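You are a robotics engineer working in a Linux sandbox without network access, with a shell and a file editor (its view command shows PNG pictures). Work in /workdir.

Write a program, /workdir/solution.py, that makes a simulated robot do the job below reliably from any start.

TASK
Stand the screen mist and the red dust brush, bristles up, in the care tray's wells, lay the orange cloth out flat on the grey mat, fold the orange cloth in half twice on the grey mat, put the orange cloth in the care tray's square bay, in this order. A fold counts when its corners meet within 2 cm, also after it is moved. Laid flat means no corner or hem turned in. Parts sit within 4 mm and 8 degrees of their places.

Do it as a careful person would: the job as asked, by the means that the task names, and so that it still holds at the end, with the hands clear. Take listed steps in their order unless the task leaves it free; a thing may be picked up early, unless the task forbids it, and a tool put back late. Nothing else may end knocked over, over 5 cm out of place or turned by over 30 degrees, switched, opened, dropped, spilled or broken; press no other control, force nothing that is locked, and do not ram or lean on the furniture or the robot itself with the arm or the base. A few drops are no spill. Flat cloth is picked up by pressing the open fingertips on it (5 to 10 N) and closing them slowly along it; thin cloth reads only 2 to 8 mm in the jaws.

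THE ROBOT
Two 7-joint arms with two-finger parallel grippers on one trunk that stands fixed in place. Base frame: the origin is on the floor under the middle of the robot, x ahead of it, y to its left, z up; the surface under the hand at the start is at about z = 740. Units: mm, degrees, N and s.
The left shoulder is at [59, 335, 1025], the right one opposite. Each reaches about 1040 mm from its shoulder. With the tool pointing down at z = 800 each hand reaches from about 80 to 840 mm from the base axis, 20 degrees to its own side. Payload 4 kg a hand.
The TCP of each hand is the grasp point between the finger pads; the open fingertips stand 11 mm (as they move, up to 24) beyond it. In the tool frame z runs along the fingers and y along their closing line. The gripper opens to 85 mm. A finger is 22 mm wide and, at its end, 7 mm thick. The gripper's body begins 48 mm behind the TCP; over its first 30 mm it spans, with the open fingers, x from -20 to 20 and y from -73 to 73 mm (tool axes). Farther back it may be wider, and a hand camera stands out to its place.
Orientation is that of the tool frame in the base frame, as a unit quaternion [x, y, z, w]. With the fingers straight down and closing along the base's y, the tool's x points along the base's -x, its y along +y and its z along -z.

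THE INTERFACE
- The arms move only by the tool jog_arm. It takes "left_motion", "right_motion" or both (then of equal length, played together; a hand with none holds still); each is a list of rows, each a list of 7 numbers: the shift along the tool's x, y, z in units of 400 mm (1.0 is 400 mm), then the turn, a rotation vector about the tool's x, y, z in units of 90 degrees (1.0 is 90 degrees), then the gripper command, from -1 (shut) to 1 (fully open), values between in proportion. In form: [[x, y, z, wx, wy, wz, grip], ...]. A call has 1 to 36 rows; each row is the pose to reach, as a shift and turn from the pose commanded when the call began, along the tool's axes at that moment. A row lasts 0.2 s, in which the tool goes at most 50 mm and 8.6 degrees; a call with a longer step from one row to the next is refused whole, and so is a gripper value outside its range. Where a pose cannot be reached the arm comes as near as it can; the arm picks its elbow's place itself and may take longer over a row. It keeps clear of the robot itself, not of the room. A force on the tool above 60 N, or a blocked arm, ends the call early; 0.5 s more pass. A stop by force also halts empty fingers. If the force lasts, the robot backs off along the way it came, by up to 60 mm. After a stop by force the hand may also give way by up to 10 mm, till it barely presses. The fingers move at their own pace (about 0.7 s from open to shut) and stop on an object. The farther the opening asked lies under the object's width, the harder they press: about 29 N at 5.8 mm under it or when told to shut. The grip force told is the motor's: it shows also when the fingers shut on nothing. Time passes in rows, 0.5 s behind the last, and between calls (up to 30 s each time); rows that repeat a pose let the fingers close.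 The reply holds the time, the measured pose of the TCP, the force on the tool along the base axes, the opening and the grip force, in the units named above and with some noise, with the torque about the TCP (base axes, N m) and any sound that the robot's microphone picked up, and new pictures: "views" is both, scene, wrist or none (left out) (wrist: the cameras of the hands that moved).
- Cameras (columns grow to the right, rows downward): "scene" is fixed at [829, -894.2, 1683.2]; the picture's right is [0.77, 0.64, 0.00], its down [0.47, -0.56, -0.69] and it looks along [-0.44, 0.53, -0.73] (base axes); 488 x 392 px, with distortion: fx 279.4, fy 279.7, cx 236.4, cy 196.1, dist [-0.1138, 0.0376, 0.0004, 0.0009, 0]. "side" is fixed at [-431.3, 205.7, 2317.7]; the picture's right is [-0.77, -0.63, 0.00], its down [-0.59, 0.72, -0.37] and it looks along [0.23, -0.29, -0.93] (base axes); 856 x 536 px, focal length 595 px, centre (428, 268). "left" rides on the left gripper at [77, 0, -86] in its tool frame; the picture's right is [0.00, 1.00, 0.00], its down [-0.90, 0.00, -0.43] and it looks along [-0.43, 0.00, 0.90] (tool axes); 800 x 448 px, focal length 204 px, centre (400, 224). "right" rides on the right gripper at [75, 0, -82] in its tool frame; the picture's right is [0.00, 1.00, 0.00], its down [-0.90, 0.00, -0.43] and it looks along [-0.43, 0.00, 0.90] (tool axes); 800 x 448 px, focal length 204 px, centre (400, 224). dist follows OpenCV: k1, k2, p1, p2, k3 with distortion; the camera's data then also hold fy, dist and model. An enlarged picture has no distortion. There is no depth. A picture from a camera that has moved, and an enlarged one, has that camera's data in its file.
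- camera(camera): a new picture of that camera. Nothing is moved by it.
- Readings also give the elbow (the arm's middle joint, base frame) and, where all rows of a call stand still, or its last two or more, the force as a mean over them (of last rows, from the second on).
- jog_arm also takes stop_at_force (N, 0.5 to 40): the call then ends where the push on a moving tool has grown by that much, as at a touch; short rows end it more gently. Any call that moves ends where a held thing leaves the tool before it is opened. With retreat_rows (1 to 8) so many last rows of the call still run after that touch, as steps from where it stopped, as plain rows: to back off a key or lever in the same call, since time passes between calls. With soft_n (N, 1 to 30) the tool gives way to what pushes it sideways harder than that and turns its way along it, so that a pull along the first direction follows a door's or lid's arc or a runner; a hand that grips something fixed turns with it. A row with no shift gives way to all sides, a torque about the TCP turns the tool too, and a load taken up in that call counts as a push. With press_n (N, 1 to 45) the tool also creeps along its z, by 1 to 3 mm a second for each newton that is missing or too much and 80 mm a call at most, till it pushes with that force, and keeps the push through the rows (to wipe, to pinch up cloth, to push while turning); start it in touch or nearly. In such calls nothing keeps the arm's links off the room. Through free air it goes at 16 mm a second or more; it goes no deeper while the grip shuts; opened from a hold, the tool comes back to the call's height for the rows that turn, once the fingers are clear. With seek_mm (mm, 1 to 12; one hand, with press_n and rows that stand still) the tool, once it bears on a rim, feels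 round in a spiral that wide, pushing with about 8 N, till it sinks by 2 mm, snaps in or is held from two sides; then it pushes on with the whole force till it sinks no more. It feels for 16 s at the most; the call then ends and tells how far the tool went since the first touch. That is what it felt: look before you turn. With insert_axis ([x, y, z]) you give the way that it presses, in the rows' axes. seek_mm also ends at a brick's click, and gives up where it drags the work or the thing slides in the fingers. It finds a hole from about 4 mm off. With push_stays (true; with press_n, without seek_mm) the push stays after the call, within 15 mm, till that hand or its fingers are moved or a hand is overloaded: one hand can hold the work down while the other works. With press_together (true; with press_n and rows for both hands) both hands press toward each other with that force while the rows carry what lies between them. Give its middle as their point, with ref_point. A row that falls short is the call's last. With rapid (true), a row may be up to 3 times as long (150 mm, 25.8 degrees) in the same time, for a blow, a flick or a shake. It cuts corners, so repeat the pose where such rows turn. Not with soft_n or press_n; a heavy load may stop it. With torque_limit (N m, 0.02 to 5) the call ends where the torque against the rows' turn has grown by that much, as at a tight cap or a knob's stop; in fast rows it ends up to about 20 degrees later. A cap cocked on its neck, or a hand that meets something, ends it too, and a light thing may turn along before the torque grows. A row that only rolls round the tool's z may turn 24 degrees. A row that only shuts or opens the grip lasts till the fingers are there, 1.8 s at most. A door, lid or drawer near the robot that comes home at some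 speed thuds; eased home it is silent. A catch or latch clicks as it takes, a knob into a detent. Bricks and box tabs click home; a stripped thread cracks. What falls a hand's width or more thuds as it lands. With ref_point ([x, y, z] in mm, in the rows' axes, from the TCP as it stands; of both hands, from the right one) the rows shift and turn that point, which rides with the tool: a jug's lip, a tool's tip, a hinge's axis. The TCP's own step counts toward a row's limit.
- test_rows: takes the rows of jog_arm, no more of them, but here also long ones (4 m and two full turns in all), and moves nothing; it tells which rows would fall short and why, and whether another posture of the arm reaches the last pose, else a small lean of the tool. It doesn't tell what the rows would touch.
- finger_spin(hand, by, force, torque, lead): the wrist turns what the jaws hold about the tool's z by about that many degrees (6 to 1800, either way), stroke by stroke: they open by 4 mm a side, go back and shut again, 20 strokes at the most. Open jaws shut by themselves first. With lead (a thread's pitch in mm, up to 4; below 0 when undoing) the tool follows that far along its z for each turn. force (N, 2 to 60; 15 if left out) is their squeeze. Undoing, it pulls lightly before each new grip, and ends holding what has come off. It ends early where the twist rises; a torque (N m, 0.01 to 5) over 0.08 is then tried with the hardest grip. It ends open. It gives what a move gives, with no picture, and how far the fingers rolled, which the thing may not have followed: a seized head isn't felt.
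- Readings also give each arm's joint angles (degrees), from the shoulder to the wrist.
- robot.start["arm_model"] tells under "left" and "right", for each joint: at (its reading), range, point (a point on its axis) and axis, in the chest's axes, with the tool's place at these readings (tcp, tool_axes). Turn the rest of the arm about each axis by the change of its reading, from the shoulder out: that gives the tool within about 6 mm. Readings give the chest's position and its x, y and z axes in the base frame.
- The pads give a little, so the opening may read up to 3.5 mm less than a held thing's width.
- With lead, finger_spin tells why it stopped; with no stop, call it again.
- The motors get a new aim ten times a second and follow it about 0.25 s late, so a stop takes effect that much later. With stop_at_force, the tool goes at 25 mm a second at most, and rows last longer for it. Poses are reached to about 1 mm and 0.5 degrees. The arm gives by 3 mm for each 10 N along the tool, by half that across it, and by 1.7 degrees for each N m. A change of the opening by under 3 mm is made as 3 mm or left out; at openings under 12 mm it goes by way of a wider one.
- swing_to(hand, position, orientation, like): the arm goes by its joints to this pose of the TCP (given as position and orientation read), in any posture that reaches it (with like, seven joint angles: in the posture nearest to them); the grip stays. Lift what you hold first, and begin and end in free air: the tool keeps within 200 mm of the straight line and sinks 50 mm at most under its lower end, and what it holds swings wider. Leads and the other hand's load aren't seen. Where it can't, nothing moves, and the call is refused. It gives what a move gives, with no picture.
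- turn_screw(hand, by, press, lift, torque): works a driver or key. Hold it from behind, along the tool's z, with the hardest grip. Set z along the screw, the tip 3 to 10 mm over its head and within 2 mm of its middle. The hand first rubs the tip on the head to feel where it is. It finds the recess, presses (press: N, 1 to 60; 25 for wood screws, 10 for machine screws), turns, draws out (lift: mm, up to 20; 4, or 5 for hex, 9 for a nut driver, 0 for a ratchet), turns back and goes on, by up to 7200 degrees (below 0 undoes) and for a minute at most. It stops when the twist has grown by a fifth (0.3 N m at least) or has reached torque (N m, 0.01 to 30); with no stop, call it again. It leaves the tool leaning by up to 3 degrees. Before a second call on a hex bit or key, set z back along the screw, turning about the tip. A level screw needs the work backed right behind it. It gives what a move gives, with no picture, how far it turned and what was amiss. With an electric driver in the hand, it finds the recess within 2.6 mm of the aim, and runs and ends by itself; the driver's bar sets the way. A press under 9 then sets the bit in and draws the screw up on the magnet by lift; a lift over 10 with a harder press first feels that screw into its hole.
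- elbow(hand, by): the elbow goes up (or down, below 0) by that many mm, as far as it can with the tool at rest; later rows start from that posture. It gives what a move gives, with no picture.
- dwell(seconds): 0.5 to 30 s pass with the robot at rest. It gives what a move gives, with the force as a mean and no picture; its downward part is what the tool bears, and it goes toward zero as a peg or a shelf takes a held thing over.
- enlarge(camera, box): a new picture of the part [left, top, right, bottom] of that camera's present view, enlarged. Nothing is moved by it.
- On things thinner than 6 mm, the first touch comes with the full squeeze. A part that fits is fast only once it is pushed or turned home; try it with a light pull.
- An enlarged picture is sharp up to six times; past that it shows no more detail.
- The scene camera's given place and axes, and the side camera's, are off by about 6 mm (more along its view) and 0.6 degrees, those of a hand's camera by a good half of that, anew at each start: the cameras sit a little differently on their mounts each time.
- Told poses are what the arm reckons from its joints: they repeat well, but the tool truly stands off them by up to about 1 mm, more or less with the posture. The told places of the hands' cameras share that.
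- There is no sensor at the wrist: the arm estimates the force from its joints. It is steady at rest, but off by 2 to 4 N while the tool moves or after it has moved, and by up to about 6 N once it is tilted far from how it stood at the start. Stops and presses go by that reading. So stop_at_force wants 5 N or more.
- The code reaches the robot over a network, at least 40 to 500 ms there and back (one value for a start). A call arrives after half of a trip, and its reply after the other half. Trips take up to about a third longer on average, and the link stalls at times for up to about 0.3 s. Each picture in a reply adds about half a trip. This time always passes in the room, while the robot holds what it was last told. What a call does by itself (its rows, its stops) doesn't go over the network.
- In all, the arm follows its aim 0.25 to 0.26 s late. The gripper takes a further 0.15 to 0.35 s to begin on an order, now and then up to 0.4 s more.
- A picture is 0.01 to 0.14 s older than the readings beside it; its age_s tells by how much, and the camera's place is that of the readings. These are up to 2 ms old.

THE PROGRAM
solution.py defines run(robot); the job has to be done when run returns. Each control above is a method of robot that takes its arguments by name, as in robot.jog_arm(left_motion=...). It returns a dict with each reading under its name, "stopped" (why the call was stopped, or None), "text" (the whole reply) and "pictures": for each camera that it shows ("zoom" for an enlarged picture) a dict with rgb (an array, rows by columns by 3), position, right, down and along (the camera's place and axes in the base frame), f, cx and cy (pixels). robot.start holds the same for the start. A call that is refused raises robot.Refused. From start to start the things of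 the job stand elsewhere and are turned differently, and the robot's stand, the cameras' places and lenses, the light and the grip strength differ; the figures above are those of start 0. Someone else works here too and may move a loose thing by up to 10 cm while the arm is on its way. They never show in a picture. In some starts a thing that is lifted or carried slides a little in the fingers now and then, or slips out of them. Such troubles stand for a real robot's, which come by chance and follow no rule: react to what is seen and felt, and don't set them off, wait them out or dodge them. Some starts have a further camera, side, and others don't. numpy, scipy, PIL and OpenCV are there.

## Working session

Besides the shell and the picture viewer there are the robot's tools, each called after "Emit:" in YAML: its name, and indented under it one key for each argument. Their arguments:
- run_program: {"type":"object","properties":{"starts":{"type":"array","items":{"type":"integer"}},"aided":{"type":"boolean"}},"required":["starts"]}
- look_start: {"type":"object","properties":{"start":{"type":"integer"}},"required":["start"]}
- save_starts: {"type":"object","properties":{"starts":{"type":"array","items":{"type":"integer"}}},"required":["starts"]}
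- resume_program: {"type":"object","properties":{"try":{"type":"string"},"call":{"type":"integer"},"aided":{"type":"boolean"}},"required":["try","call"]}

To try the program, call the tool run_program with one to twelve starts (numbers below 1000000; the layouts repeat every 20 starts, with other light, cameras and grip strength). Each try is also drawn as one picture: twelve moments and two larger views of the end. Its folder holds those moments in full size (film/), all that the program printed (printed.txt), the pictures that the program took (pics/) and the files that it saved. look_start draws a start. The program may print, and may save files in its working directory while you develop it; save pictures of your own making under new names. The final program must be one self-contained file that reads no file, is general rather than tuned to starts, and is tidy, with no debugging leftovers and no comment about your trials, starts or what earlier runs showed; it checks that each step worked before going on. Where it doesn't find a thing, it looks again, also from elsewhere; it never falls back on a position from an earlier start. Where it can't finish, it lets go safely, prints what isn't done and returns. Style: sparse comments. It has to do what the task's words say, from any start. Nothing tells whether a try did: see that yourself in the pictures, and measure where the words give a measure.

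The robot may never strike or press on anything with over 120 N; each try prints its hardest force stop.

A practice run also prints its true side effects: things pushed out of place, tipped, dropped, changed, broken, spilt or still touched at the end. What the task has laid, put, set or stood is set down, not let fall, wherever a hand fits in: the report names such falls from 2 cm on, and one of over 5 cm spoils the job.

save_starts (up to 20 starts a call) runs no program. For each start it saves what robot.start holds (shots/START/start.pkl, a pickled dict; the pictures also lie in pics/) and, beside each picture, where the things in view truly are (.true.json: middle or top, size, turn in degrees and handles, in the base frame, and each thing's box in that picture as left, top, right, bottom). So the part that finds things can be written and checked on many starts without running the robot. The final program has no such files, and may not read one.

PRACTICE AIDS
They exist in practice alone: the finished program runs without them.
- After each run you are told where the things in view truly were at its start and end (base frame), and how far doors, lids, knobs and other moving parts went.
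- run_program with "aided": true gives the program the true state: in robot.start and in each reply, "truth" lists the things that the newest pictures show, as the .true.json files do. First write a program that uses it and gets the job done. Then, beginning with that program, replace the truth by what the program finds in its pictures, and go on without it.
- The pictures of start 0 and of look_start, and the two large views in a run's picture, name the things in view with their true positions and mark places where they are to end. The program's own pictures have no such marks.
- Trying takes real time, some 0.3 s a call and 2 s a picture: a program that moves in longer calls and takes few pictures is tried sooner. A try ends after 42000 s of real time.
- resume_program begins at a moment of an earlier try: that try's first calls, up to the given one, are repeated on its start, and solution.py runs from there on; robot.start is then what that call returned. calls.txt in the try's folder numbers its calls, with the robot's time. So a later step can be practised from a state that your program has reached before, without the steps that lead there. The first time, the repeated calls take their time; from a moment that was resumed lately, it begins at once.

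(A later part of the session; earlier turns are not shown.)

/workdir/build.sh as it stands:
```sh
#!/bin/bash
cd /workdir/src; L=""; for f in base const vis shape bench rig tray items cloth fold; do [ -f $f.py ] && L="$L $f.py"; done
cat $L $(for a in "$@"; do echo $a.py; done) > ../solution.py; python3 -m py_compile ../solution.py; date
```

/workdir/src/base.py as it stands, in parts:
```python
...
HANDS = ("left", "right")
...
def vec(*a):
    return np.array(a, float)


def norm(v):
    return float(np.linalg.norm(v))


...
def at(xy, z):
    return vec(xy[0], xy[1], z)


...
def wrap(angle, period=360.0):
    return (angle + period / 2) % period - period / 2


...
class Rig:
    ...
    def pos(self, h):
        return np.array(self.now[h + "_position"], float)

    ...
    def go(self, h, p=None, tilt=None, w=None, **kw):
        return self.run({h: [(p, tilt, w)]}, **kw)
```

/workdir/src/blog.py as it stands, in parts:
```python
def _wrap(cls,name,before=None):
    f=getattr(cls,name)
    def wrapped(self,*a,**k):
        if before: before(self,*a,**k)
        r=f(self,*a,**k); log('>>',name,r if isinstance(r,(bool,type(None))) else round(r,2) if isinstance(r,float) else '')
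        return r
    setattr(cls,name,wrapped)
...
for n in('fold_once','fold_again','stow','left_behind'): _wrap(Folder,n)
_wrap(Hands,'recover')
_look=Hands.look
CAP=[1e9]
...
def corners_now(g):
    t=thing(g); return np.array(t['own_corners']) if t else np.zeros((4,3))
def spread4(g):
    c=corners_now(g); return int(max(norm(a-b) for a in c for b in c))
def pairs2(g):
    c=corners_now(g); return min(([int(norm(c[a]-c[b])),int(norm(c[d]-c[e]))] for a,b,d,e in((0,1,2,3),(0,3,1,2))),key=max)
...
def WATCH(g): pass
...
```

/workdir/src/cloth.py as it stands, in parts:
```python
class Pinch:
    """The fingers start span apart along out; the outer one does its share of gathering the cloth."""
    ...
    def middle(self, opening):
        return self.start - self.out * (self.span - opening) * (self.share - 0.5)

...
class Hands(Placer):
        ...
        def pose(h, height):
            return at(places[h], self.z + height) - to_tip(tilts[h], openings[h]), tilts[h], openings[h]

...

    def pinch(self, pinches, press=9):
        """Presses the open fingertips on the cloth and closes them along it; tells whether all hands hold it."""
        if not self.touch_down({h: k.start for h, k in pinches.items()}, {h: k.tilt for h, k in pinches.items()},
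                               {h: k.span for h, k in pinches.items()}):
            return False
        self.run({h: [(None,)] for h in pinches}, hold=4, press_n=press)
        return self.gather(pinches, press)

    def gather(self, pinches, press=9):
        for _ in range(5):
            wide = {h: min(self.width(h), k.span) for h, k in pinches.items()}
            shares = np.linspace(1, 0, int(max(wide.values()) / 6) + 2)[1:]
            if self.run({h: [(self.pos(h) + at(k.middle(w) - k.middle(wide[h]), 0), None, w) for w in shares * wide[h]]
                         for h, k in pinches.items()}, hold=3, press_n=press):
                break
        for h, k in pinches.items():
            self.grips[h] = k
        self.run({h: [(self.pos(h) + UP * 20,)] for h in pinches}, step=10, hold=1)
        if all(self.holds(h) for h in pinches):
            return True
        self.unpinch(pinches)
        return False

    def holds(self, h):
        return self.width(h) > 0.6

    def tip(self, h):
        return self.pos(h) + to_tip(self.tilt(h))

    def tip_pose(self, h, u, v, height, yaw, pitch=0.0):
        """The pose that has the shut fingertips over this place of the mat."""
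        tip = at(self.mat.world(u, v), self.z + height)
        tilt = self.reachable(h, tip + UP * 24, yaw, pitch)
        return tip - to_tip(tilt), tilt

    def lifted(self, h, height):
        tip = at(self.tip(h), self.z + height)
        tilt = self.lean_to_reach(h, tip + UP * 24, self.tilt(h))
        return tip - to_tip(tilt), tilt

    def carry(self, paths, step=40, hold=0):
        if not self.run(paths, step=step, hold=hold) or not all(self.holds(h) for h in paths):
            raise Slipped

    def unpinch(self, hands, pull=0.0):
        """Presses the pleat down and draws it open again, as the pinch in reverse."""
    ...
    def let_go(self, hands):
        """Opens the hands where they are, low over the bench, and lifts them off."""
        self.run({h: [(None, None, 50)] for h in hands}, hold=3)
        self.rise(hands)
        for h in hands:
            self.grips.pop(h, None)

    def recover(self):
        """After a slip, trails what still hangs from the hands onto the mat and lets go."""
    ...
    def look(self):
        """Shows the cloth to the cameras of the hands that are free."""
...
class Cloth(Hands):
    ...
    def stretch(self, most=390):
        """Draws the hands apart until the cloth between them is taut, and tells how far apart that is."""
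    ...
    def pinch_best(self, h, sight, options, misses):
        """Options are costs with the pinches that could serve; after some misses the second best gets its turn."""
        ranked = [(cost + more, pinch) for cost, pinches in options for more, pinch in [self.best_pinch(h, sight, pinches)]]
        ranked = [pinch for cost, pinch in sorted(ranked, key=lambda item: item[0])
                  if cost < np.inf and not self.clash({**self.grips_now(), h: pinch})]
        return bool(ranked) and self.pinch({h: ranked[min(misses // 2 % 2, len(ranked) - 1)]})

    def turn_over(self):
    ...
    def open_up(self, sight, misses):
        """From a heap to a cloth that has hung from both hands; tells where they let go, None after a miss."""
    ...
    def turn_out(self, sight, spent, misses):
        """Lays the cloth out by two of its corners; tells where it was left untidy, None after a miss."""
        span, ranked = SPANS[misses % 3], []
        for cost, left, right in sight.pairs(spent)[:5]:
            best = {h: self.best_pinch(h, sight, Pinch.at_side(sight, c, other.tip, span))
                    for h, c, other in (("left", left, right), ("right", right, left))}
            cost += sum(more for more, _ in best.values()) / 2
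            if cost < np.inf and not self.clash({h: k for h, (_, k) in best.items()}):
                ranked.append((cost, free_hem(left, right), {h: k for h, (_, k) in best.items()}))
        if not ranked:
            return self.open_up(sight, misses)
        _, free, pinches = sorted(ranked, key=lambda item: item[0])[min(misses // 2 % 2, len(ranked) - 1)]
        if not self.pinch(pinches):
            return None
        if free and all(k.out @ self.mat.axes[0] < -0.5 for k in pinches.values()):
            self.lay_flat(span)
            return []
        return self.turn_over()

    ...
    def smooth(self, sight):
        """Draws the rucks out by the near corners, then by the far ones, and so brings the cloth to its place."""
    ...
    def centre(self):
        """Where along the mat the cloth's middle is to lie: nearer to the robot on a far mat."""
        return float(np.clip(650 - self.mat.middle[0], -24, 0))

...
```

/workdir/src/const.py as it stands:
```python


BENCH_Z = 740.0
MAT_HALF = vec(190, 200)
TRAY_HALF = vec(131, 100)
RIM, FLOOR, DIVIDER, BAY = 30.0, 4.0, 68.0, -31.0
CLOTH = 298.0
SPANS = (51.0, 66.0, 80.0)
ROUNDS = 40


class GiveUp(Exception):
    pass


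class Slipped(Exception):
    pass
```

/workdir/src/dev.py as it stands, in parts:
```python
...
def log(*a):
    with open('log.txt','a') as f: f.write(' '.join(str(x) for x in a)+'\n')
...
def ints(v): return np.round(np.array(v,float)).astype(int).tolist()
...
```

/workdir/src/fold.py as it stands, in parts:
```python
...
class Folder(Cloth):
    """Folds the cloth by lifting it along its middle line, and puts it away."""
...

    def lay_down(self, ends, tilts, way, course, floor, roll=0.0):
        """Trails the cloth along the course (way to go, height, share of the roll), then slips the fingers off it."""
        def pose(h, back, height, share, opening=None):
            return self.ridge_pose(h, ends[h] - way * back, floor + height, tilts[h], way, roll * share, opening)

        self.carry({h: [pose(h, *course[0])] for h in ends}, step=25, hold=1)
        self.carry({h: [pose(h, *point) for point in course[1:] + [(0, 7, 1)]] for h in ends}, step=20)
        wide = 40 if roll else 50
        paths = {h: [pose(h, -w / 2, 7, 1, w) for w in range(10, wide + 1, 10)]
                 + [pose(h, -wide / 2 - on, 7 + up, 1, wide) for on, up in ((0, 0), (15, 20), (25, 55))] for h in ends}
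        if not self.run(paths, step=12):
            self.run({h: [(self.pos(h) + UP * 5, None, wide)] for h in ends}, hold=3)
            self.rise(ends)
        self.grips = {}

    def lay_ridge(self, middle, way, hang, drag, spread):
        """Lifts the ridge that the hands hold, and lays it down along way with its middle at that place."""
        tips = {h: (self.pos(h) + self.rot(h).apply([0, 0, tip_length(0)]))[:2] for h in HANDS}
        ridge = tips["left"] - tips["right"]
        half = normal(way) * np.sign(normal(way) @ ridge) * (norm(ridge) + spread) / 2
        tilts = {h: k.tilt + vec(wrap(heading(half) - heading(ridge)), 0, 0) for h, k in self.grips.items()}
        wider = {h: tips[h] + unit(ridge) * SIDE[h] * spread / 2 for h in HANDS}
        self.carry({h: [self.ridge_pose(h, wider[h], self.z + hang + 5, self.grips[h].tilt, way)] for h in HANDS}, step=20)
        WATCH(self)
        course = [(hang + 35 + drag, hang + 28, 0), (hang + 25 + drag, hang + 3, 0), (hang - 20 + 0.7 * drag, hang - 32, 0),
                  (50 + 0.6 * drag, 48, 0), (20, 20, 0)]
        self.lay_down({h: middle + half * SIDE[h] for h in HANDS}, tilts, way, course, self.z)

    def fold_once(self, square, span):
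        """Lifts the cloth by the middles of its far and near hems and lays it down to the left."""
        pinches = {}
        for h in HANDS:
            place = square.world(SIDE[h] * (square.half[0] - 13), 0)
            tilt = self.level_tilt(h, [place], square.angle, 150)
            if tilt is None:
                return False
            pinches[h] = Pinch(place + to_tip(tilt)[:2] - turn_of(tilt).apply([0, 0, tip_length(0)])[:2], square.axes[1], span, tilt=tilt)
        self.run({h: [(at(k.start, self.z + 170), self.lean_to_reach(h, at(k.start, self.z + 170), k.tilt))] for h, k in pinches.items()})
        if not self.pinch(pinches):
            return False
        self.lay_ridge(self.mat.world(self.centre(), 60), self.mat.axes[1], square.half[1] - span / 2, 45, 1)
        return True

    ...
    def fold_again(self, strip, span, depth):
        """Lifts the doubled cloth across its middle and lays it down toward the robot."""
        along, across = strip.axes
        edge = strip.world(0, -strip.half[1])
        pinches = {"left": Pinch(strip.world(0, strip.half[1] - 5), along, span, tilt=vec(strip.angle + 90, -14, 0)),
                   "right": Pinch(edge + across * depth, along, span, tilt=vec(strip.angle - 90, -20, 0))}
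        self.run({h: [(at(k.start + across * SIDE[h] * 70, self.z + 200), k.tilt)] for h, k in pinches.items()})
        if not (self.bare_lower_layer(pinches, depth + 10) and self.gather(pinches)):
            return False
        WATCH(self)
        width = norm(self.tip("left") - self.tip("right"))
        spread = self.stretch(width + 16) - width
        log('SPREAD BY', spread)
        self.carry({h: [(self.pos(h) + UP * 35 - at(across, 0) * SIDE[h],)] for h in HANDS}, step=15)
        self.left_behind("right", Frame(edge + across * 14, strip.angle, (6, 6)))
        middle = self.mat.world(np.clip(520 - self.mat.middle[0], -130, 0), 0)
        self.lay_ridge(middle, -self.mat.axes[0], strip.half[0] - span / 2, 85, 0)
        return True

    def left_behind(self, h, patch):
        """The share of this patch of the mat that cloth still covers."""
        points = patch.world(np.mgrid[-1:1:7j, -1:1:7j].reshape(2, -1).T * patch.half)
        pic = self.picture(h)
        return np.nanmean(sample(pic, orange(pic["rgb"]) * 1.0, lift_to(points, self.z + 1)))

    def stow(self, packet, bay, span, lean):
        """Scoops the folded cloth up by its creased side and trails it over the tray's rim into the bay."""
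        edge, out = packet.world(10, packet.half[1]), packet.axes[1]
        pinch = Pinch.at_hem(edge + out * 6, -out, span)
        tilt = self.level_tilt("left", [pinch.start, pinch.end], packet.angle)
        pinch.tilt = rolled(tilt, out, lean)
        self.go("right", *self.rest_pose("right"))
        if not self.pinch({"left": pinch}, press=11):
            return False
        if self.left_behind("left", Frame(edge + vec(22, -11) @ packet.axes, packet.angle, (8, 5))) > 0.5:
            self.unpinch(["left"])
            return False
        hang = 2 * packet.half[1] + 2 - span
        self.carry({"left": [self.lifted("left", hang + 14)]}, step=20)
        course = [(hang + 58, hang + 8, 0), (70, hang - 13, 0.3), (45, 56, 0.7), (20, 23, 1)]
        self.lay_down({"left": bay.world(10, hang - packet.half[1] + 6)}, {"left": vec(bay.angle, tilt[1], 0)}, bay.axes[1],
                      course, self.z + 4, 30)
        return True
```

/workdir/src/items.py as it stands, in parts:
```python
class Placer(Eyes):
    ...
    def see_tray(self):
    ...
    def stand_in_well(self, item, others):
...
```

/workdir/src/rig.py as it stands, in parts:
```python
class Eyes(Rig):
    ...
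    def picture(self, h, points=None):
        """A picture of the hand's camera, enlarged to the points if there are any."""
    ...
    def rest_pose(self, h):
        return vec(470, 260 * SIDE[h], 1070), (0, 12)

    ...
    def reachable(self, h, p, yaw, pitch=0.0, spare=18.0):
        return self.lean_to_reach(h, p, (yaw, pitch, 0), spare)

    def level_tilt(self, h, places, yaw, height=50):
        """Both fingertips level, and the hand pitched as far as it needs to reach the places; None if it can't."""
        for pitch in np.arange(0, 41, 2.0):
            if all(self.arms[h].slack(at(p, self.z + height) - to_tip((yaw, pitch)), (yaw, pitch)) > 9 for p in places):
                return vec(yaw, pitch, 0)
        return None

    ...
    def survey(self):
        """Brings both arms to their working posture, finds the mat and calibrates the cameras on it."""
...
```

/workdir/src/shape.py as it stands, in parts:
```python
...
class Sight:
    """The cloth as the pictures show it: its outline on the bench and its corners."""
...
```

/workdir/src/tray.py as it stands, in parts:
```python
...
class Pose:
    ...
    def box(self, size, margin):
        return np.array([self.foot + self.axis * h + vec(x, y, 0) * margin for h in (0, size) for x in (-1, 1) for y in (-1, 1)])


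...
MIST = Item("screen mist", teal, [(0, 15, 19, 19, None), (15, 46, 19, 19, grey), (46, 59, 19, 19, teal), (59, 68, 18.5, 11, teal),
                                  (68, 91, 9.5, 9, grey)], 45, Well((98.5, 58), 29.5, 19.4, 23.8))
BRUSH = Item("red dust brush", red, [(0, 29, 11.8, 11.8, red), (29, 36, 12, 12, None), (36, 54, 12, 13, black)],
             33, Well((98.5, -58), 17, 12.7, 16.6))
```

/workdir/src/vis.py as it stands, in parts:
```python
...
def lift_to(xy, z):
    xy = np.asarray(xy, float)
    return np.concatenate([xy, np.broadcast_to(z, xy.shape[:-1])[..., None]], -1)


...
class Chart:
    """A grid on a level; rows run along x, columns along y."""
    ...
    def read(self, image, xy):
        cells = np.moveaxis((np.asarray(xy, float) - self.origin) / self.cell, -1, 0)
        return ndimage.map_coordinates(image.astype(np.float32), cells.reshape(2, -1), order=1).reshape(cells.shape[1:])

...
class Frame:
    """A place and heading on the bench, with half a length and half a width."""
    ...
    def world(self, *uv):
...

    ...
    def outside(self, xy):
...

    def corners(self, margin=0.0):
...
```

```bash
cd /workdir && cat src/exp17.py | cut -c1-200; tail -30 runs/044_start1/log.txt | cut -c1-260; grep -h -A1 -E 'FOLD|STOWED' runs/043_*/log.txt | grep -v '^#' | head -30; grep -h -B1 FOLD runs/043_*/log.txt | grep OPEN
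```

```text
def WATCH(g): g.picture('right')
def fold2(g):
    m=g.mat; bay=Frame(m.world(-11,310),m.angle,(95,95))
    st=g.look().box(m.angle)[0]; log('FOLD1',pairs2(g))
    if not g.fold_again(st,46,5): return
    pk=g.look().box(m.angle)[0]; log('FOLD2',spread4(g),ints(corners_now(g)))
    if spread4(g)>40: return
    if g.stow(pk,bay,52,3): top(g,bay); log('STOWED',spread4(g),ints(corners_now(g)-at(bay.middle,744)))
def remedy(g,ci,h,sy):
    m=g.mat
    for n in range(3):
        s=g.look(); sq,gap=s.box(m.angle); c=sq.world(sq.half*(1,sy)); log('DEFECT',n,round(gap,1),ints(corners_now(g)[ci]-at(c,740)))
        if gap<10: return
        inward=unit(sq.middle-c); tip=s.tip_toward(-inward)
        if n==0: k=Pinch.at_hem(tip-inward*6,inward,51)
        if n==1: k=Pinch.at_hem(c-sq.axes[1]*sy*4-sq.axes[0]*12,-sq.axes[1]*sy,51)
        if n==2: k=Pinch.at_hem(c+sq.axes[0]*5-sq.axes[1]*sy*12,-sq.axes[0],51)
        if not g.aim(h,k): log('NOREACH'); continue
        if g.pinch({h:k}):
            g.picture(h); g.run({h:[(g.pos(h)+UP*30-at(inward,0)*0,)]},step=15); g.picture(h); g.unpinch([h],12)
    s=g.look(); sq,gap=s.box(m.angle); log('DEFECT end',round(gap,1))
def run(robot):
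    g=resumed(robot,Folder)
    try:
        if 'start8' in g.name: remedy(g,3,'left',1)
        elif 'start12' in g.name: remedy(g,2,'right',-1)
        else: fold2(g)
    except Slipped: log('SLIPPED'); g.recover(); g.look()
FOLD1 [1, 6]
#4 257.7s/1835 jog_ fold_again<fold2 | l [518,151,938] [91,-14,0] w85.2 F[0,1,1] | r [522,-128,938] [-90,-20,0] w85.2 F[0,-1,2] C[[667,-57,745],[371,-63,747],[370,-63,741],[667,-58,744]] 0.51
#5 259.9s/1839 jog_ touch_down<bare_lower_layer | l [520,82,813] [91,-25,0] w46.4 F[-1,0,0] | r [521,-62,810] [-89,-6,0] w46.4 F[1,1,1] C[[667,-57,745],[371,-63,747],[370,-63,741],[667,-58,744]] 0.51
#6 261.1s/1843 jog_ touch_down<bare_lower_layer | l [519,81,766] [91,-25,0] w46.4 F[0,0,0] | r [520,-63,765] [-90,-6,0] w46.4 F[2,1,1] C[[667,-57,745],[371,-63,747],[370,-63,741],[667,-58,744]] 0.51
#7 264.0s/1869 jog_ bare_lower_layer<fold_again | l [520,81,764] [91,-25,0] w46.4 F[-1,3,6] T0.02 r0.1 | r [522,-51,764] [-90,-6,0] w46.4 F[2,-5,7] T-0.26 r0.0 C[[664,-57,745],[375,-63,746],[371,-63,741],[666,-58,745]] 0.51
#8 Nones/1872 came WATCH<bare_lower_layer C[[664,-57,745],[375,-63,746],[371,-63,741],[666,-58,745]] 0.51
#9 266.3s/1896 jog_ bare_lower_layer<fold_again | l [520,76,764] [91,-14,0] w46.8 F[0,4,8] T0.40 r-0.2 | r [522,-56,764] [-89,-20,0] w46.8 F[1,-2,8] T-0.45 r0.1 C[[664,-57,745],[374,-63,746],[371,-63,741],[666,-58,745]] 0.51
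#10 Nones/1898 came WATCH<bare_lower_layer C[[664,-57,745],[374,-63,746],[371,-63,741],[666,-58,745]] 0.51
#11 276.1s/2032 jog_ gather<fold_again | l [520,73,767] [91,-14,0] w6.4 F[-2,0,9] T-0.13 r-0.4 | r [519,-54,767] [-89,-21,0] w5.6 F[-2,-1,8] T-0.28 r0.0 C[[648,-51,744],[390,-56,747],[386,-58,741],[649,-53,744]] 0.45
#12 277.9s/2053 jog_ gather<fold_again | l [519,74,781] [91,-14,0] w2.4 F[0,-1,0] | r [520,-55,782] [-89,-20,0] w4.8 F[2,-1,0] C[[648,-51,745],[394,-57,746],[390,-59,741],[649,-53,744]] 0.44
#13 Nones/2056 came WATCH<fold_again C[[648,-51,745],[394,-57,747],[390,-59,741],[649,-53,744]] 0.44
#14 279.5s/2075 jog_ stretch<fold_again | l [519,82,781] [91,-14,0] w2.4 F[0,-1,0] | r [521,-62,782] [-89,-20,0] w4.8 F[2,2,0] C[[648,-51,745],[395,-57,746],[391,-59,741],[649,-53,745]] 0.45
>> stretch 151.02
SPREAD BY 15.063612082016931
#15 280.8s/2089 jog_ carry<fold_again | l [520,81,816] [91,-14,0] w2.4 F[-1,0,-1] | r [520,-61,817] [-89,-20,0] w4.8 F[1,-1,0] C[[632,-53,745],[410,-58,746],[405,-60,741],[634,-55,745]] 0.4
#16 Nones/2091 came left_behind<fold_again C[[632,-53,745],[410,-58,746],[405,-60,741],[634,-55,745]] 0.4
>> left_behind 0.0
#17 282.6s/2112 jog_ carry<lay_ridge | l [519,81,897] [91,-14,0] w2.4 F[0,0,0] | r [520,-61,898] [-89,-20,0] w4.8 F[0,0,0] C[[541,-51,746],[506,-56,748],[510,-58,741],[543,-50,743]] 0.08
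#18 Nones/2115 came WATCH<lay_ridge C[[541,-51,745],[506,-56,748],[509,-58,741],[543,-50,742]] 0.09
#19 285.7s/2150 jog_ carry<lay_down | l [762,76,920] [91,-14,-9] w2.4 F[0,0,1] | r [764,-67,919] [-89,-20,6] w4.8 F[2,0,1] C[[768,-57,765],[744,-60,769],[752,-62,760],[764,-56,761]] 0.07
#20 290.0s/2202 jog_ carry<lay_down | l [524,76,778] [91,-14,-1] w4.0 F[6,0,9] | r [518,-66,772] [-89,-20,0] w5.2 F[3,0,2] C[[648,-63,746],[642,-59,741],[647,-59,742],[650,-63,746]] 0.25
SLIPPED
#21 291.8s/2229 jog_ recover | l [514,77,776] [90,-1,0] w4.4 F[4,-3,8] | r [513,-68,776] [-89,0,0] w2.4 F[1,4,0] C[[641,-58,746],[638,-55,741],[640,-54,741],[643,-58,746]] 0.26
#22 295.4s/2262 jog_ let_go<recover | l [514,76,779] [90,-1,0] w50.0 F[0,0,-1] | r [513,-68,776] [-89,0,0] w50.0 F[0,2,0] C[[641,-54,747],[638,-51,741],[639,-49,741],[643,-53,746]] 0.27
#23 296.4s/2267 jog_ rise<let_go | l [512,79,849] [90,0,1] w50.0 F[0,2,-1] | r [512,-68,858] [-89,0,0] w50.0 F[1,1,0] C[[641,-54,747],[638,-51,741],[639,-49,741],[643,-53,746]] 0.27
>> recover None
#24 299.9s/2273 jog_ look<_lk | l [428,146,1059] [0,8,0] w84.8 F[0,0,-1] | r [428,-184,1058] [0,8,0] w85.2 F[0,2,0] C[[641,-54,747],[638,-51,741],[639,-49,741],[643,-53,746]] 0.27
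#25 Nones/2274 enla look<_lk C[[641,-54,747],[638,-51,741],[639,-49,741],[643,-53,746]] 0.27
#26 Nones/2275 enla look<_lk C[[641,-54,747],[638,-51,741],[639,-49,741],[643,-53,746]] 0.27
OPEN 25/27 box [51, 14] 1 [75.2, 76.7] gap 10.8 fill 0.966
FOLD1 [1, 6]
--
FOLD2 128 [[622, -50, 742], [621, -69, 741], [677, 31, 741], [701, 31, 741]]
--
FOLD1 [6, 3]
OPEN 49/51 box [2, 7] 0 [151.2, 74.6] gap 5.3 fill 0.981
OPEN 29/32 box [82, 29] -14 [100.8, 93.9] gap 54.0 fill 0.701
OPEN 49/51 box [-1, 8] 0 [149.5, 73.8] gap 11.0 fill 0.986
```

```bash
cd /workdir && python3 - <<'E'
s=open('src/fold.py').read()
s=s.replace('''    def lay_down(self, ends, tilts, way, course, floor, roll=0.0):''','''    def lay_down(self, ends, tilts, way, course, floor, low, roll=0.0):''')
s=s.replace("course[1:] + [(0, 7, 1)]","course[1:] + [(0, low, 1)]").replace("pose(h, -w / 2, 7, 1, w)","pose(h, -w / 2, low, 1, w)").replace("7 + up, 1, wide","low + up, 1, wide")
s=s.replace("def lay_ridge(self, middle, way, hang, drag, spread):","def lay_ridge(self, middle, way, hang, drag, spread, low):").replace("course, self.z)\n","course, self.z, low)\n")
s=s.replace("(20, 20, 0)]","(20, 13 + low, 0)]")
s=s.replace("square.half[1] - span / 2, 45, 1)","square.half[1] - span / 2, 45, 1, 7)")
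s=s.replace("        WATCH(self)\n","")
s=s.replace('''        width = norm(self.tip("left") - self.tip("right"))
        spread = self.stretch(width + 16) - width
        log('SPREAD BY', spread)
''','''        self.stretch(norm(self.tip("left") - self.tip("right")) + 16)
''')
s=s.replace('''        self.left_behind("right", Frame(edge + across * 14, strip.angle, (6, 6)))
''','''        if self.left_behind("right", Frame(edge + across * 14, strip.angle, (6, 6))) > 0.5:
            self.unpinch(HANDS)
            return False
''').replace("span / 2, 85, 0)","span / 2, 85, 0, 13)").replace("course, self.z + 4, 30)","course, self.z + FLOOR, 9, 30)")
s+='''
    def folded(self, length, width, slack):
        """The rectangle that the cloth covers, if it has that size and full corners."""
        frame, gap = self.look().box(self.mat.angle)
        off = 2 * frame.half - (length, width)
        log('CHECK', off.round(1), round(gap, 1), 'pairs', pairs2(self), 'spread', spread4(self))
        return frame if off.max() < slack and off.min() > -22 and gap < 19 and abs(frame.angle - self.mat.angle) < 20 else None

    def fold_twice(self, attempt):
        """Lays the cloth flat and folds it twice; tells the square that it then covers, None if that went wrong."""
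        if not self.fold_once(self.spread(), (46, 76)[attempt % 2]):
            return None
        for span, depth in ((46, 5), (46, 9), (76, 5)):
            strip = self.folded(CLOTH, CLOTH / 2, 9)
            if not strip:
                return None
            if self.fold_again(strip, span, depth):
                return self.folded(CLOTH / 2, CLOTH / 2, 11)
        return None

    def in_bay(self):
        """Whether the cloth lies in the bay, still folded."""
        bay = self.tray.world(BAY, 0)
        p = at(bay - vec(30, 0), self.z + 260)
        self.go("left", p, self.reachable("left", p, 0, 20), 85, hold=1)
        sight = Sight([self.picture("left", lift_to(Frame(bay, 0, (150, 190)).corners(), self.z))],
                      Chart(bay, vec(190, 190), self.z + FLOOR + 5))
        frame, gap = sight.box(self.tray.angle)
        log('BAY', (2 * frame.half - CLOTH / 2).round(1), round(gap, 1), ints(frame.middle - bay), 'spread', spread4(self),
            ints(corners_now(self) - at(bay, 744)))
        return sight, 2 * frame.half.max() < CLOTH / 2 + 14 and Frame(bay, self.tray.angle, (98, 98)).outside(sight.line).max() < 0

    def fetch(self, sight):
        """Takes the cloth out of the tray and trails it back onto the mat."""
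        for span in SPANS:
            pinch = Pinch(self.tray.world(BAY, 0), self.tray.axes[1], span)
            pinch.tilt = self.level_tilt("left", [pinch.start], self.tray.angle)
            if self.pinch({"left": pinch}):
                lane = np.clip(600 - self.mat.middle[0], -100, -20)
                self.carry({"left": [self.lifted("left", 300)]
                            + [self.tip_pose("left", lane, v, z, 0) for v, z in ((130, 300), (90, 200), (-70, 40), (-110, 14))]}, step=30)
                self.let_go(["left"])
                return
        raise GiveUp("the cloth is not folded in the bay")

    def put_away(self, packet):
        """Tells whether the folded cloth got into the bay as it should."""
        self.see_tray()
        bay = Frame(self.tray.world(BAY, 0), self.mat.angle + wrap(self.tray.angle - self.mat.angle, 90))
        for span in (52, 66, 52):
            packet = self.folded(CLOTH / 2, CLOTH / 2, 11) if span != 52 or packet is None else packet
            if packet is None:
                return False
            if self.stow(packet, bay, span, 3):
                sight, done = self.in_bay()
                if not done:
                    self.fetch(sight)
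                return done
            packet = None
        return False

    def fold_and_stow(self):
        for attempt in range(ATTEMPTS):
            try:
                packet = self.fold_twice(attempt)
                if packet and self.put_away(packet):
                    return
            except Slipped:
                self.recover()
        raise GiveUp("the cloth is not folded in the bay")
'''
open('src/fold.py','w').write(s)
c=open('src/cloth.py').read()
c=c.replace('''        if not self.run(paths, step=step, hold=hold) or not all(self.holds(h) for h in paths):
            raise Slipped
''','''        self.run(paths, step=step, hold=hold)
        if not all(self.holds(h) and norm(self.pos(h) - path[-1][0]) < 20 for h, path in paths.items()):
            raise Slipped
''')
c=c.replace("        self.unpinch(pinches)\n        return False","        self.unpinch(pinches) if tidy else self.let_go(pinches)\n        return False")
c=c.replace("def gather(self, pinches, press=9):","def gather(self, pinches, press=9, tidy=True):").replace("def pinch(self, pinches, press=9):","def pinch(self, pinches, press=9, tidy=True):").replace("return self.gather(pinches, press)","return self.gather(pinches, press, tidy)")
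c=c.replace("len(ranked) - 1)]})\n","len(ranked) - 1)]}, tidy=False)\n").replace('''        if not self.pinch(pinches):
            return None
        if free''','''        if not self.pinch(pinches, tidy=False):
            return None
        if free''')
open('src/cloth.py','w').write(c)
k=open('src/const.py').read().replace('ROUNDS = 40','ROUNDS, ATTEMPTS = 24, 5'); open('src/const.py','w').write(k)
b=open('src/blog.py').read().replace("_wrap(Hands,'recover')","_wrap(Hands,'recover'); _wrap(Folder,'fetch'); _wrap(Cloth,'spread')"); open('src/blog.py','w').write(b)
E
cat > src/exp22.py <<'E'

def run(robot):
    g=Folder(robot); g.survey(); CAP[0]=420
    g.go('right',*g.rest_pose('right'))
    try:
        WHAT[0]=MIST.name; g.stand_in_well(MIST,[BRUSH]); log('MIST DONE')
        WHAT[0]=BRUSH.name; g.stand_in_well(BRUSH,[MIST]); log('BRUSH DONE')
        WHAT[0]='orange cloth'
        g.fold_and_stow(); log('ALL DONE')
    except GiveUp as e: log('GIVEUP',e)
E
cat > src/t.py <<'E'

def run(robot):
    import os
    g=Folder(robot); g.survey(); m=g.mat; g.see_tray(); bay=Frame(m.world(-11,310),m.angle,(95,95))
    s=g.look(); g.open_up(s,0); s=g.look()
    import builtins; P=builtins.print
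    P('tug'); g.smooth(s); P('turn'); g.turn_out(s,[],0); P('away'); g.turn_out(s,[c.tip for c in s.corners if c.tip[0]<m.middle[0]],0)
    P('fold1',g.fold_once(Frame(m.world(g.centre(),0),0,(149,149)),46))
    g.folded(298,149,9); Folder.left_behind=lambda *a:0; P('fold2',g.fold_again(Frame(m.world(g.centre(),3),0,(149,75)),46,5))
    g.look(); P('stow',g.put_away(Frame(m.world(np.clip(520-m.middle[0],-130,0)+55,0),0,(75,75))))
E
./build.sh dev blog t guard; CLOTH=flat NH=12 python3 mock.py 6 14; grep -v '^#' tmp/mock/log.txt | cut -c1-120 | tail -40
```

```text
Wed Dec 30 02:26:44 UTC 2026
start 6
tug
turn
away
fold1 True
fold2 True
stow False
sim time 284
start 14
tug
turn
away
fold1 True
fold2 True
stow False
sim time 274
   PINCH left start [835, 122] out 45 span 66.0 share 1.0 tilt [-44, 20, 0]
>> pinch True
>> stretch 416.92
>> lay_away 
OPEN 98/22 box [0, 0] 0 [147.0, 147.7] gap 1.4 fill 1.004
>> turn_over 
>> open_up 
OPEN 97/22 box [0, 0] 0 [147.0, 147.0] gap 1.8 fill 1.006
OPEN 97/22 box [0, 0] 0 [147.0, 147.0] gap 1.8 fill 1.006
OPEN 97/22 box [0, 0] 0 [147.0, 147.0] gap 1.8 fill 1.006
>> smooth 
   PINCH left start [605, 142] out 179 span 51.0 share 1.0 tilt [-90, 0, 0]
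   PINCH right start [605, -132] out -179 span 51.0 share 1.0 tilt [90, 0, 0]
>> pinch True
>> stretch 390.0
>> lay_flat None
   PINCH left start [839, 126] out 44 span 51.0 share 1.0 tilt [-45, 20, 0]
   PINCH right start [840, -116] out -44 span 51.0 share 1.0 tilt [45, 22, 0]
>> pinch True
>> stretch 390.0
>> lay_away 
OPEN 98/22 box [0, 0] 0 [147.0, 147.7] gap 1.4 fill 1.004
>> turn_over 
   PINCH left start [820, 5] out 90 span 46 share 0.5 tilt [0, 28, 0]
   PINCH right start [558, 5] out 90 span 46 share 0.5 tilt [0, 0, 0]
>> pinch True
>> fold_once True
OPEN 97/22 box [0, 0] 0 [147.0, 147.0] gap 1.8 fill 1.006
CHECK [ -4. 145.] 1.8 pairs [94, 125] spread 220
>> stretch 154.67
>> fold_again True
OPEN 97/22 box [0, 0] 0 [147.0, 147.0] gap 1.8 fill 1.006
TRAY [738.1 315. ] 0.0
   PINCH left start [653, 56] out 90 span 52 share 1.0 tilt [0, 0, -3]
>> pinch True
>> stow True
BAY [ 131. -117.] 1.7 [7, -174] spread 220 [[-83, -603, -3], [-99, -696, -3], [-31, -607, 38], [-24, -489, -3]]
   PINCH left start [707, 315] out 90 span 51.0 share 0.5 tilt [0, 0, 0]
>> pinch True
>> fetch None
```

```bash
cd /workdir && ./build.sh dev blog exp22 guard && python3 mock.py 3 | tail -3; tail -3 tmp/mock/log.txt | cut -c1-150
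```

```text
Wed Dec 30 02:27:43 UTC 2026
start 3
sim time 420
#276 420.3s/35 enla look<_lk C[[520,-378,741],[492,-467,741],[503,-344,788],[572,-273,741]] 0.22
OPEN 19/22 box [-109, -272] -36 [64.7, 86.8] gap 38.5 fill 0.779
GIVEUP cap
```

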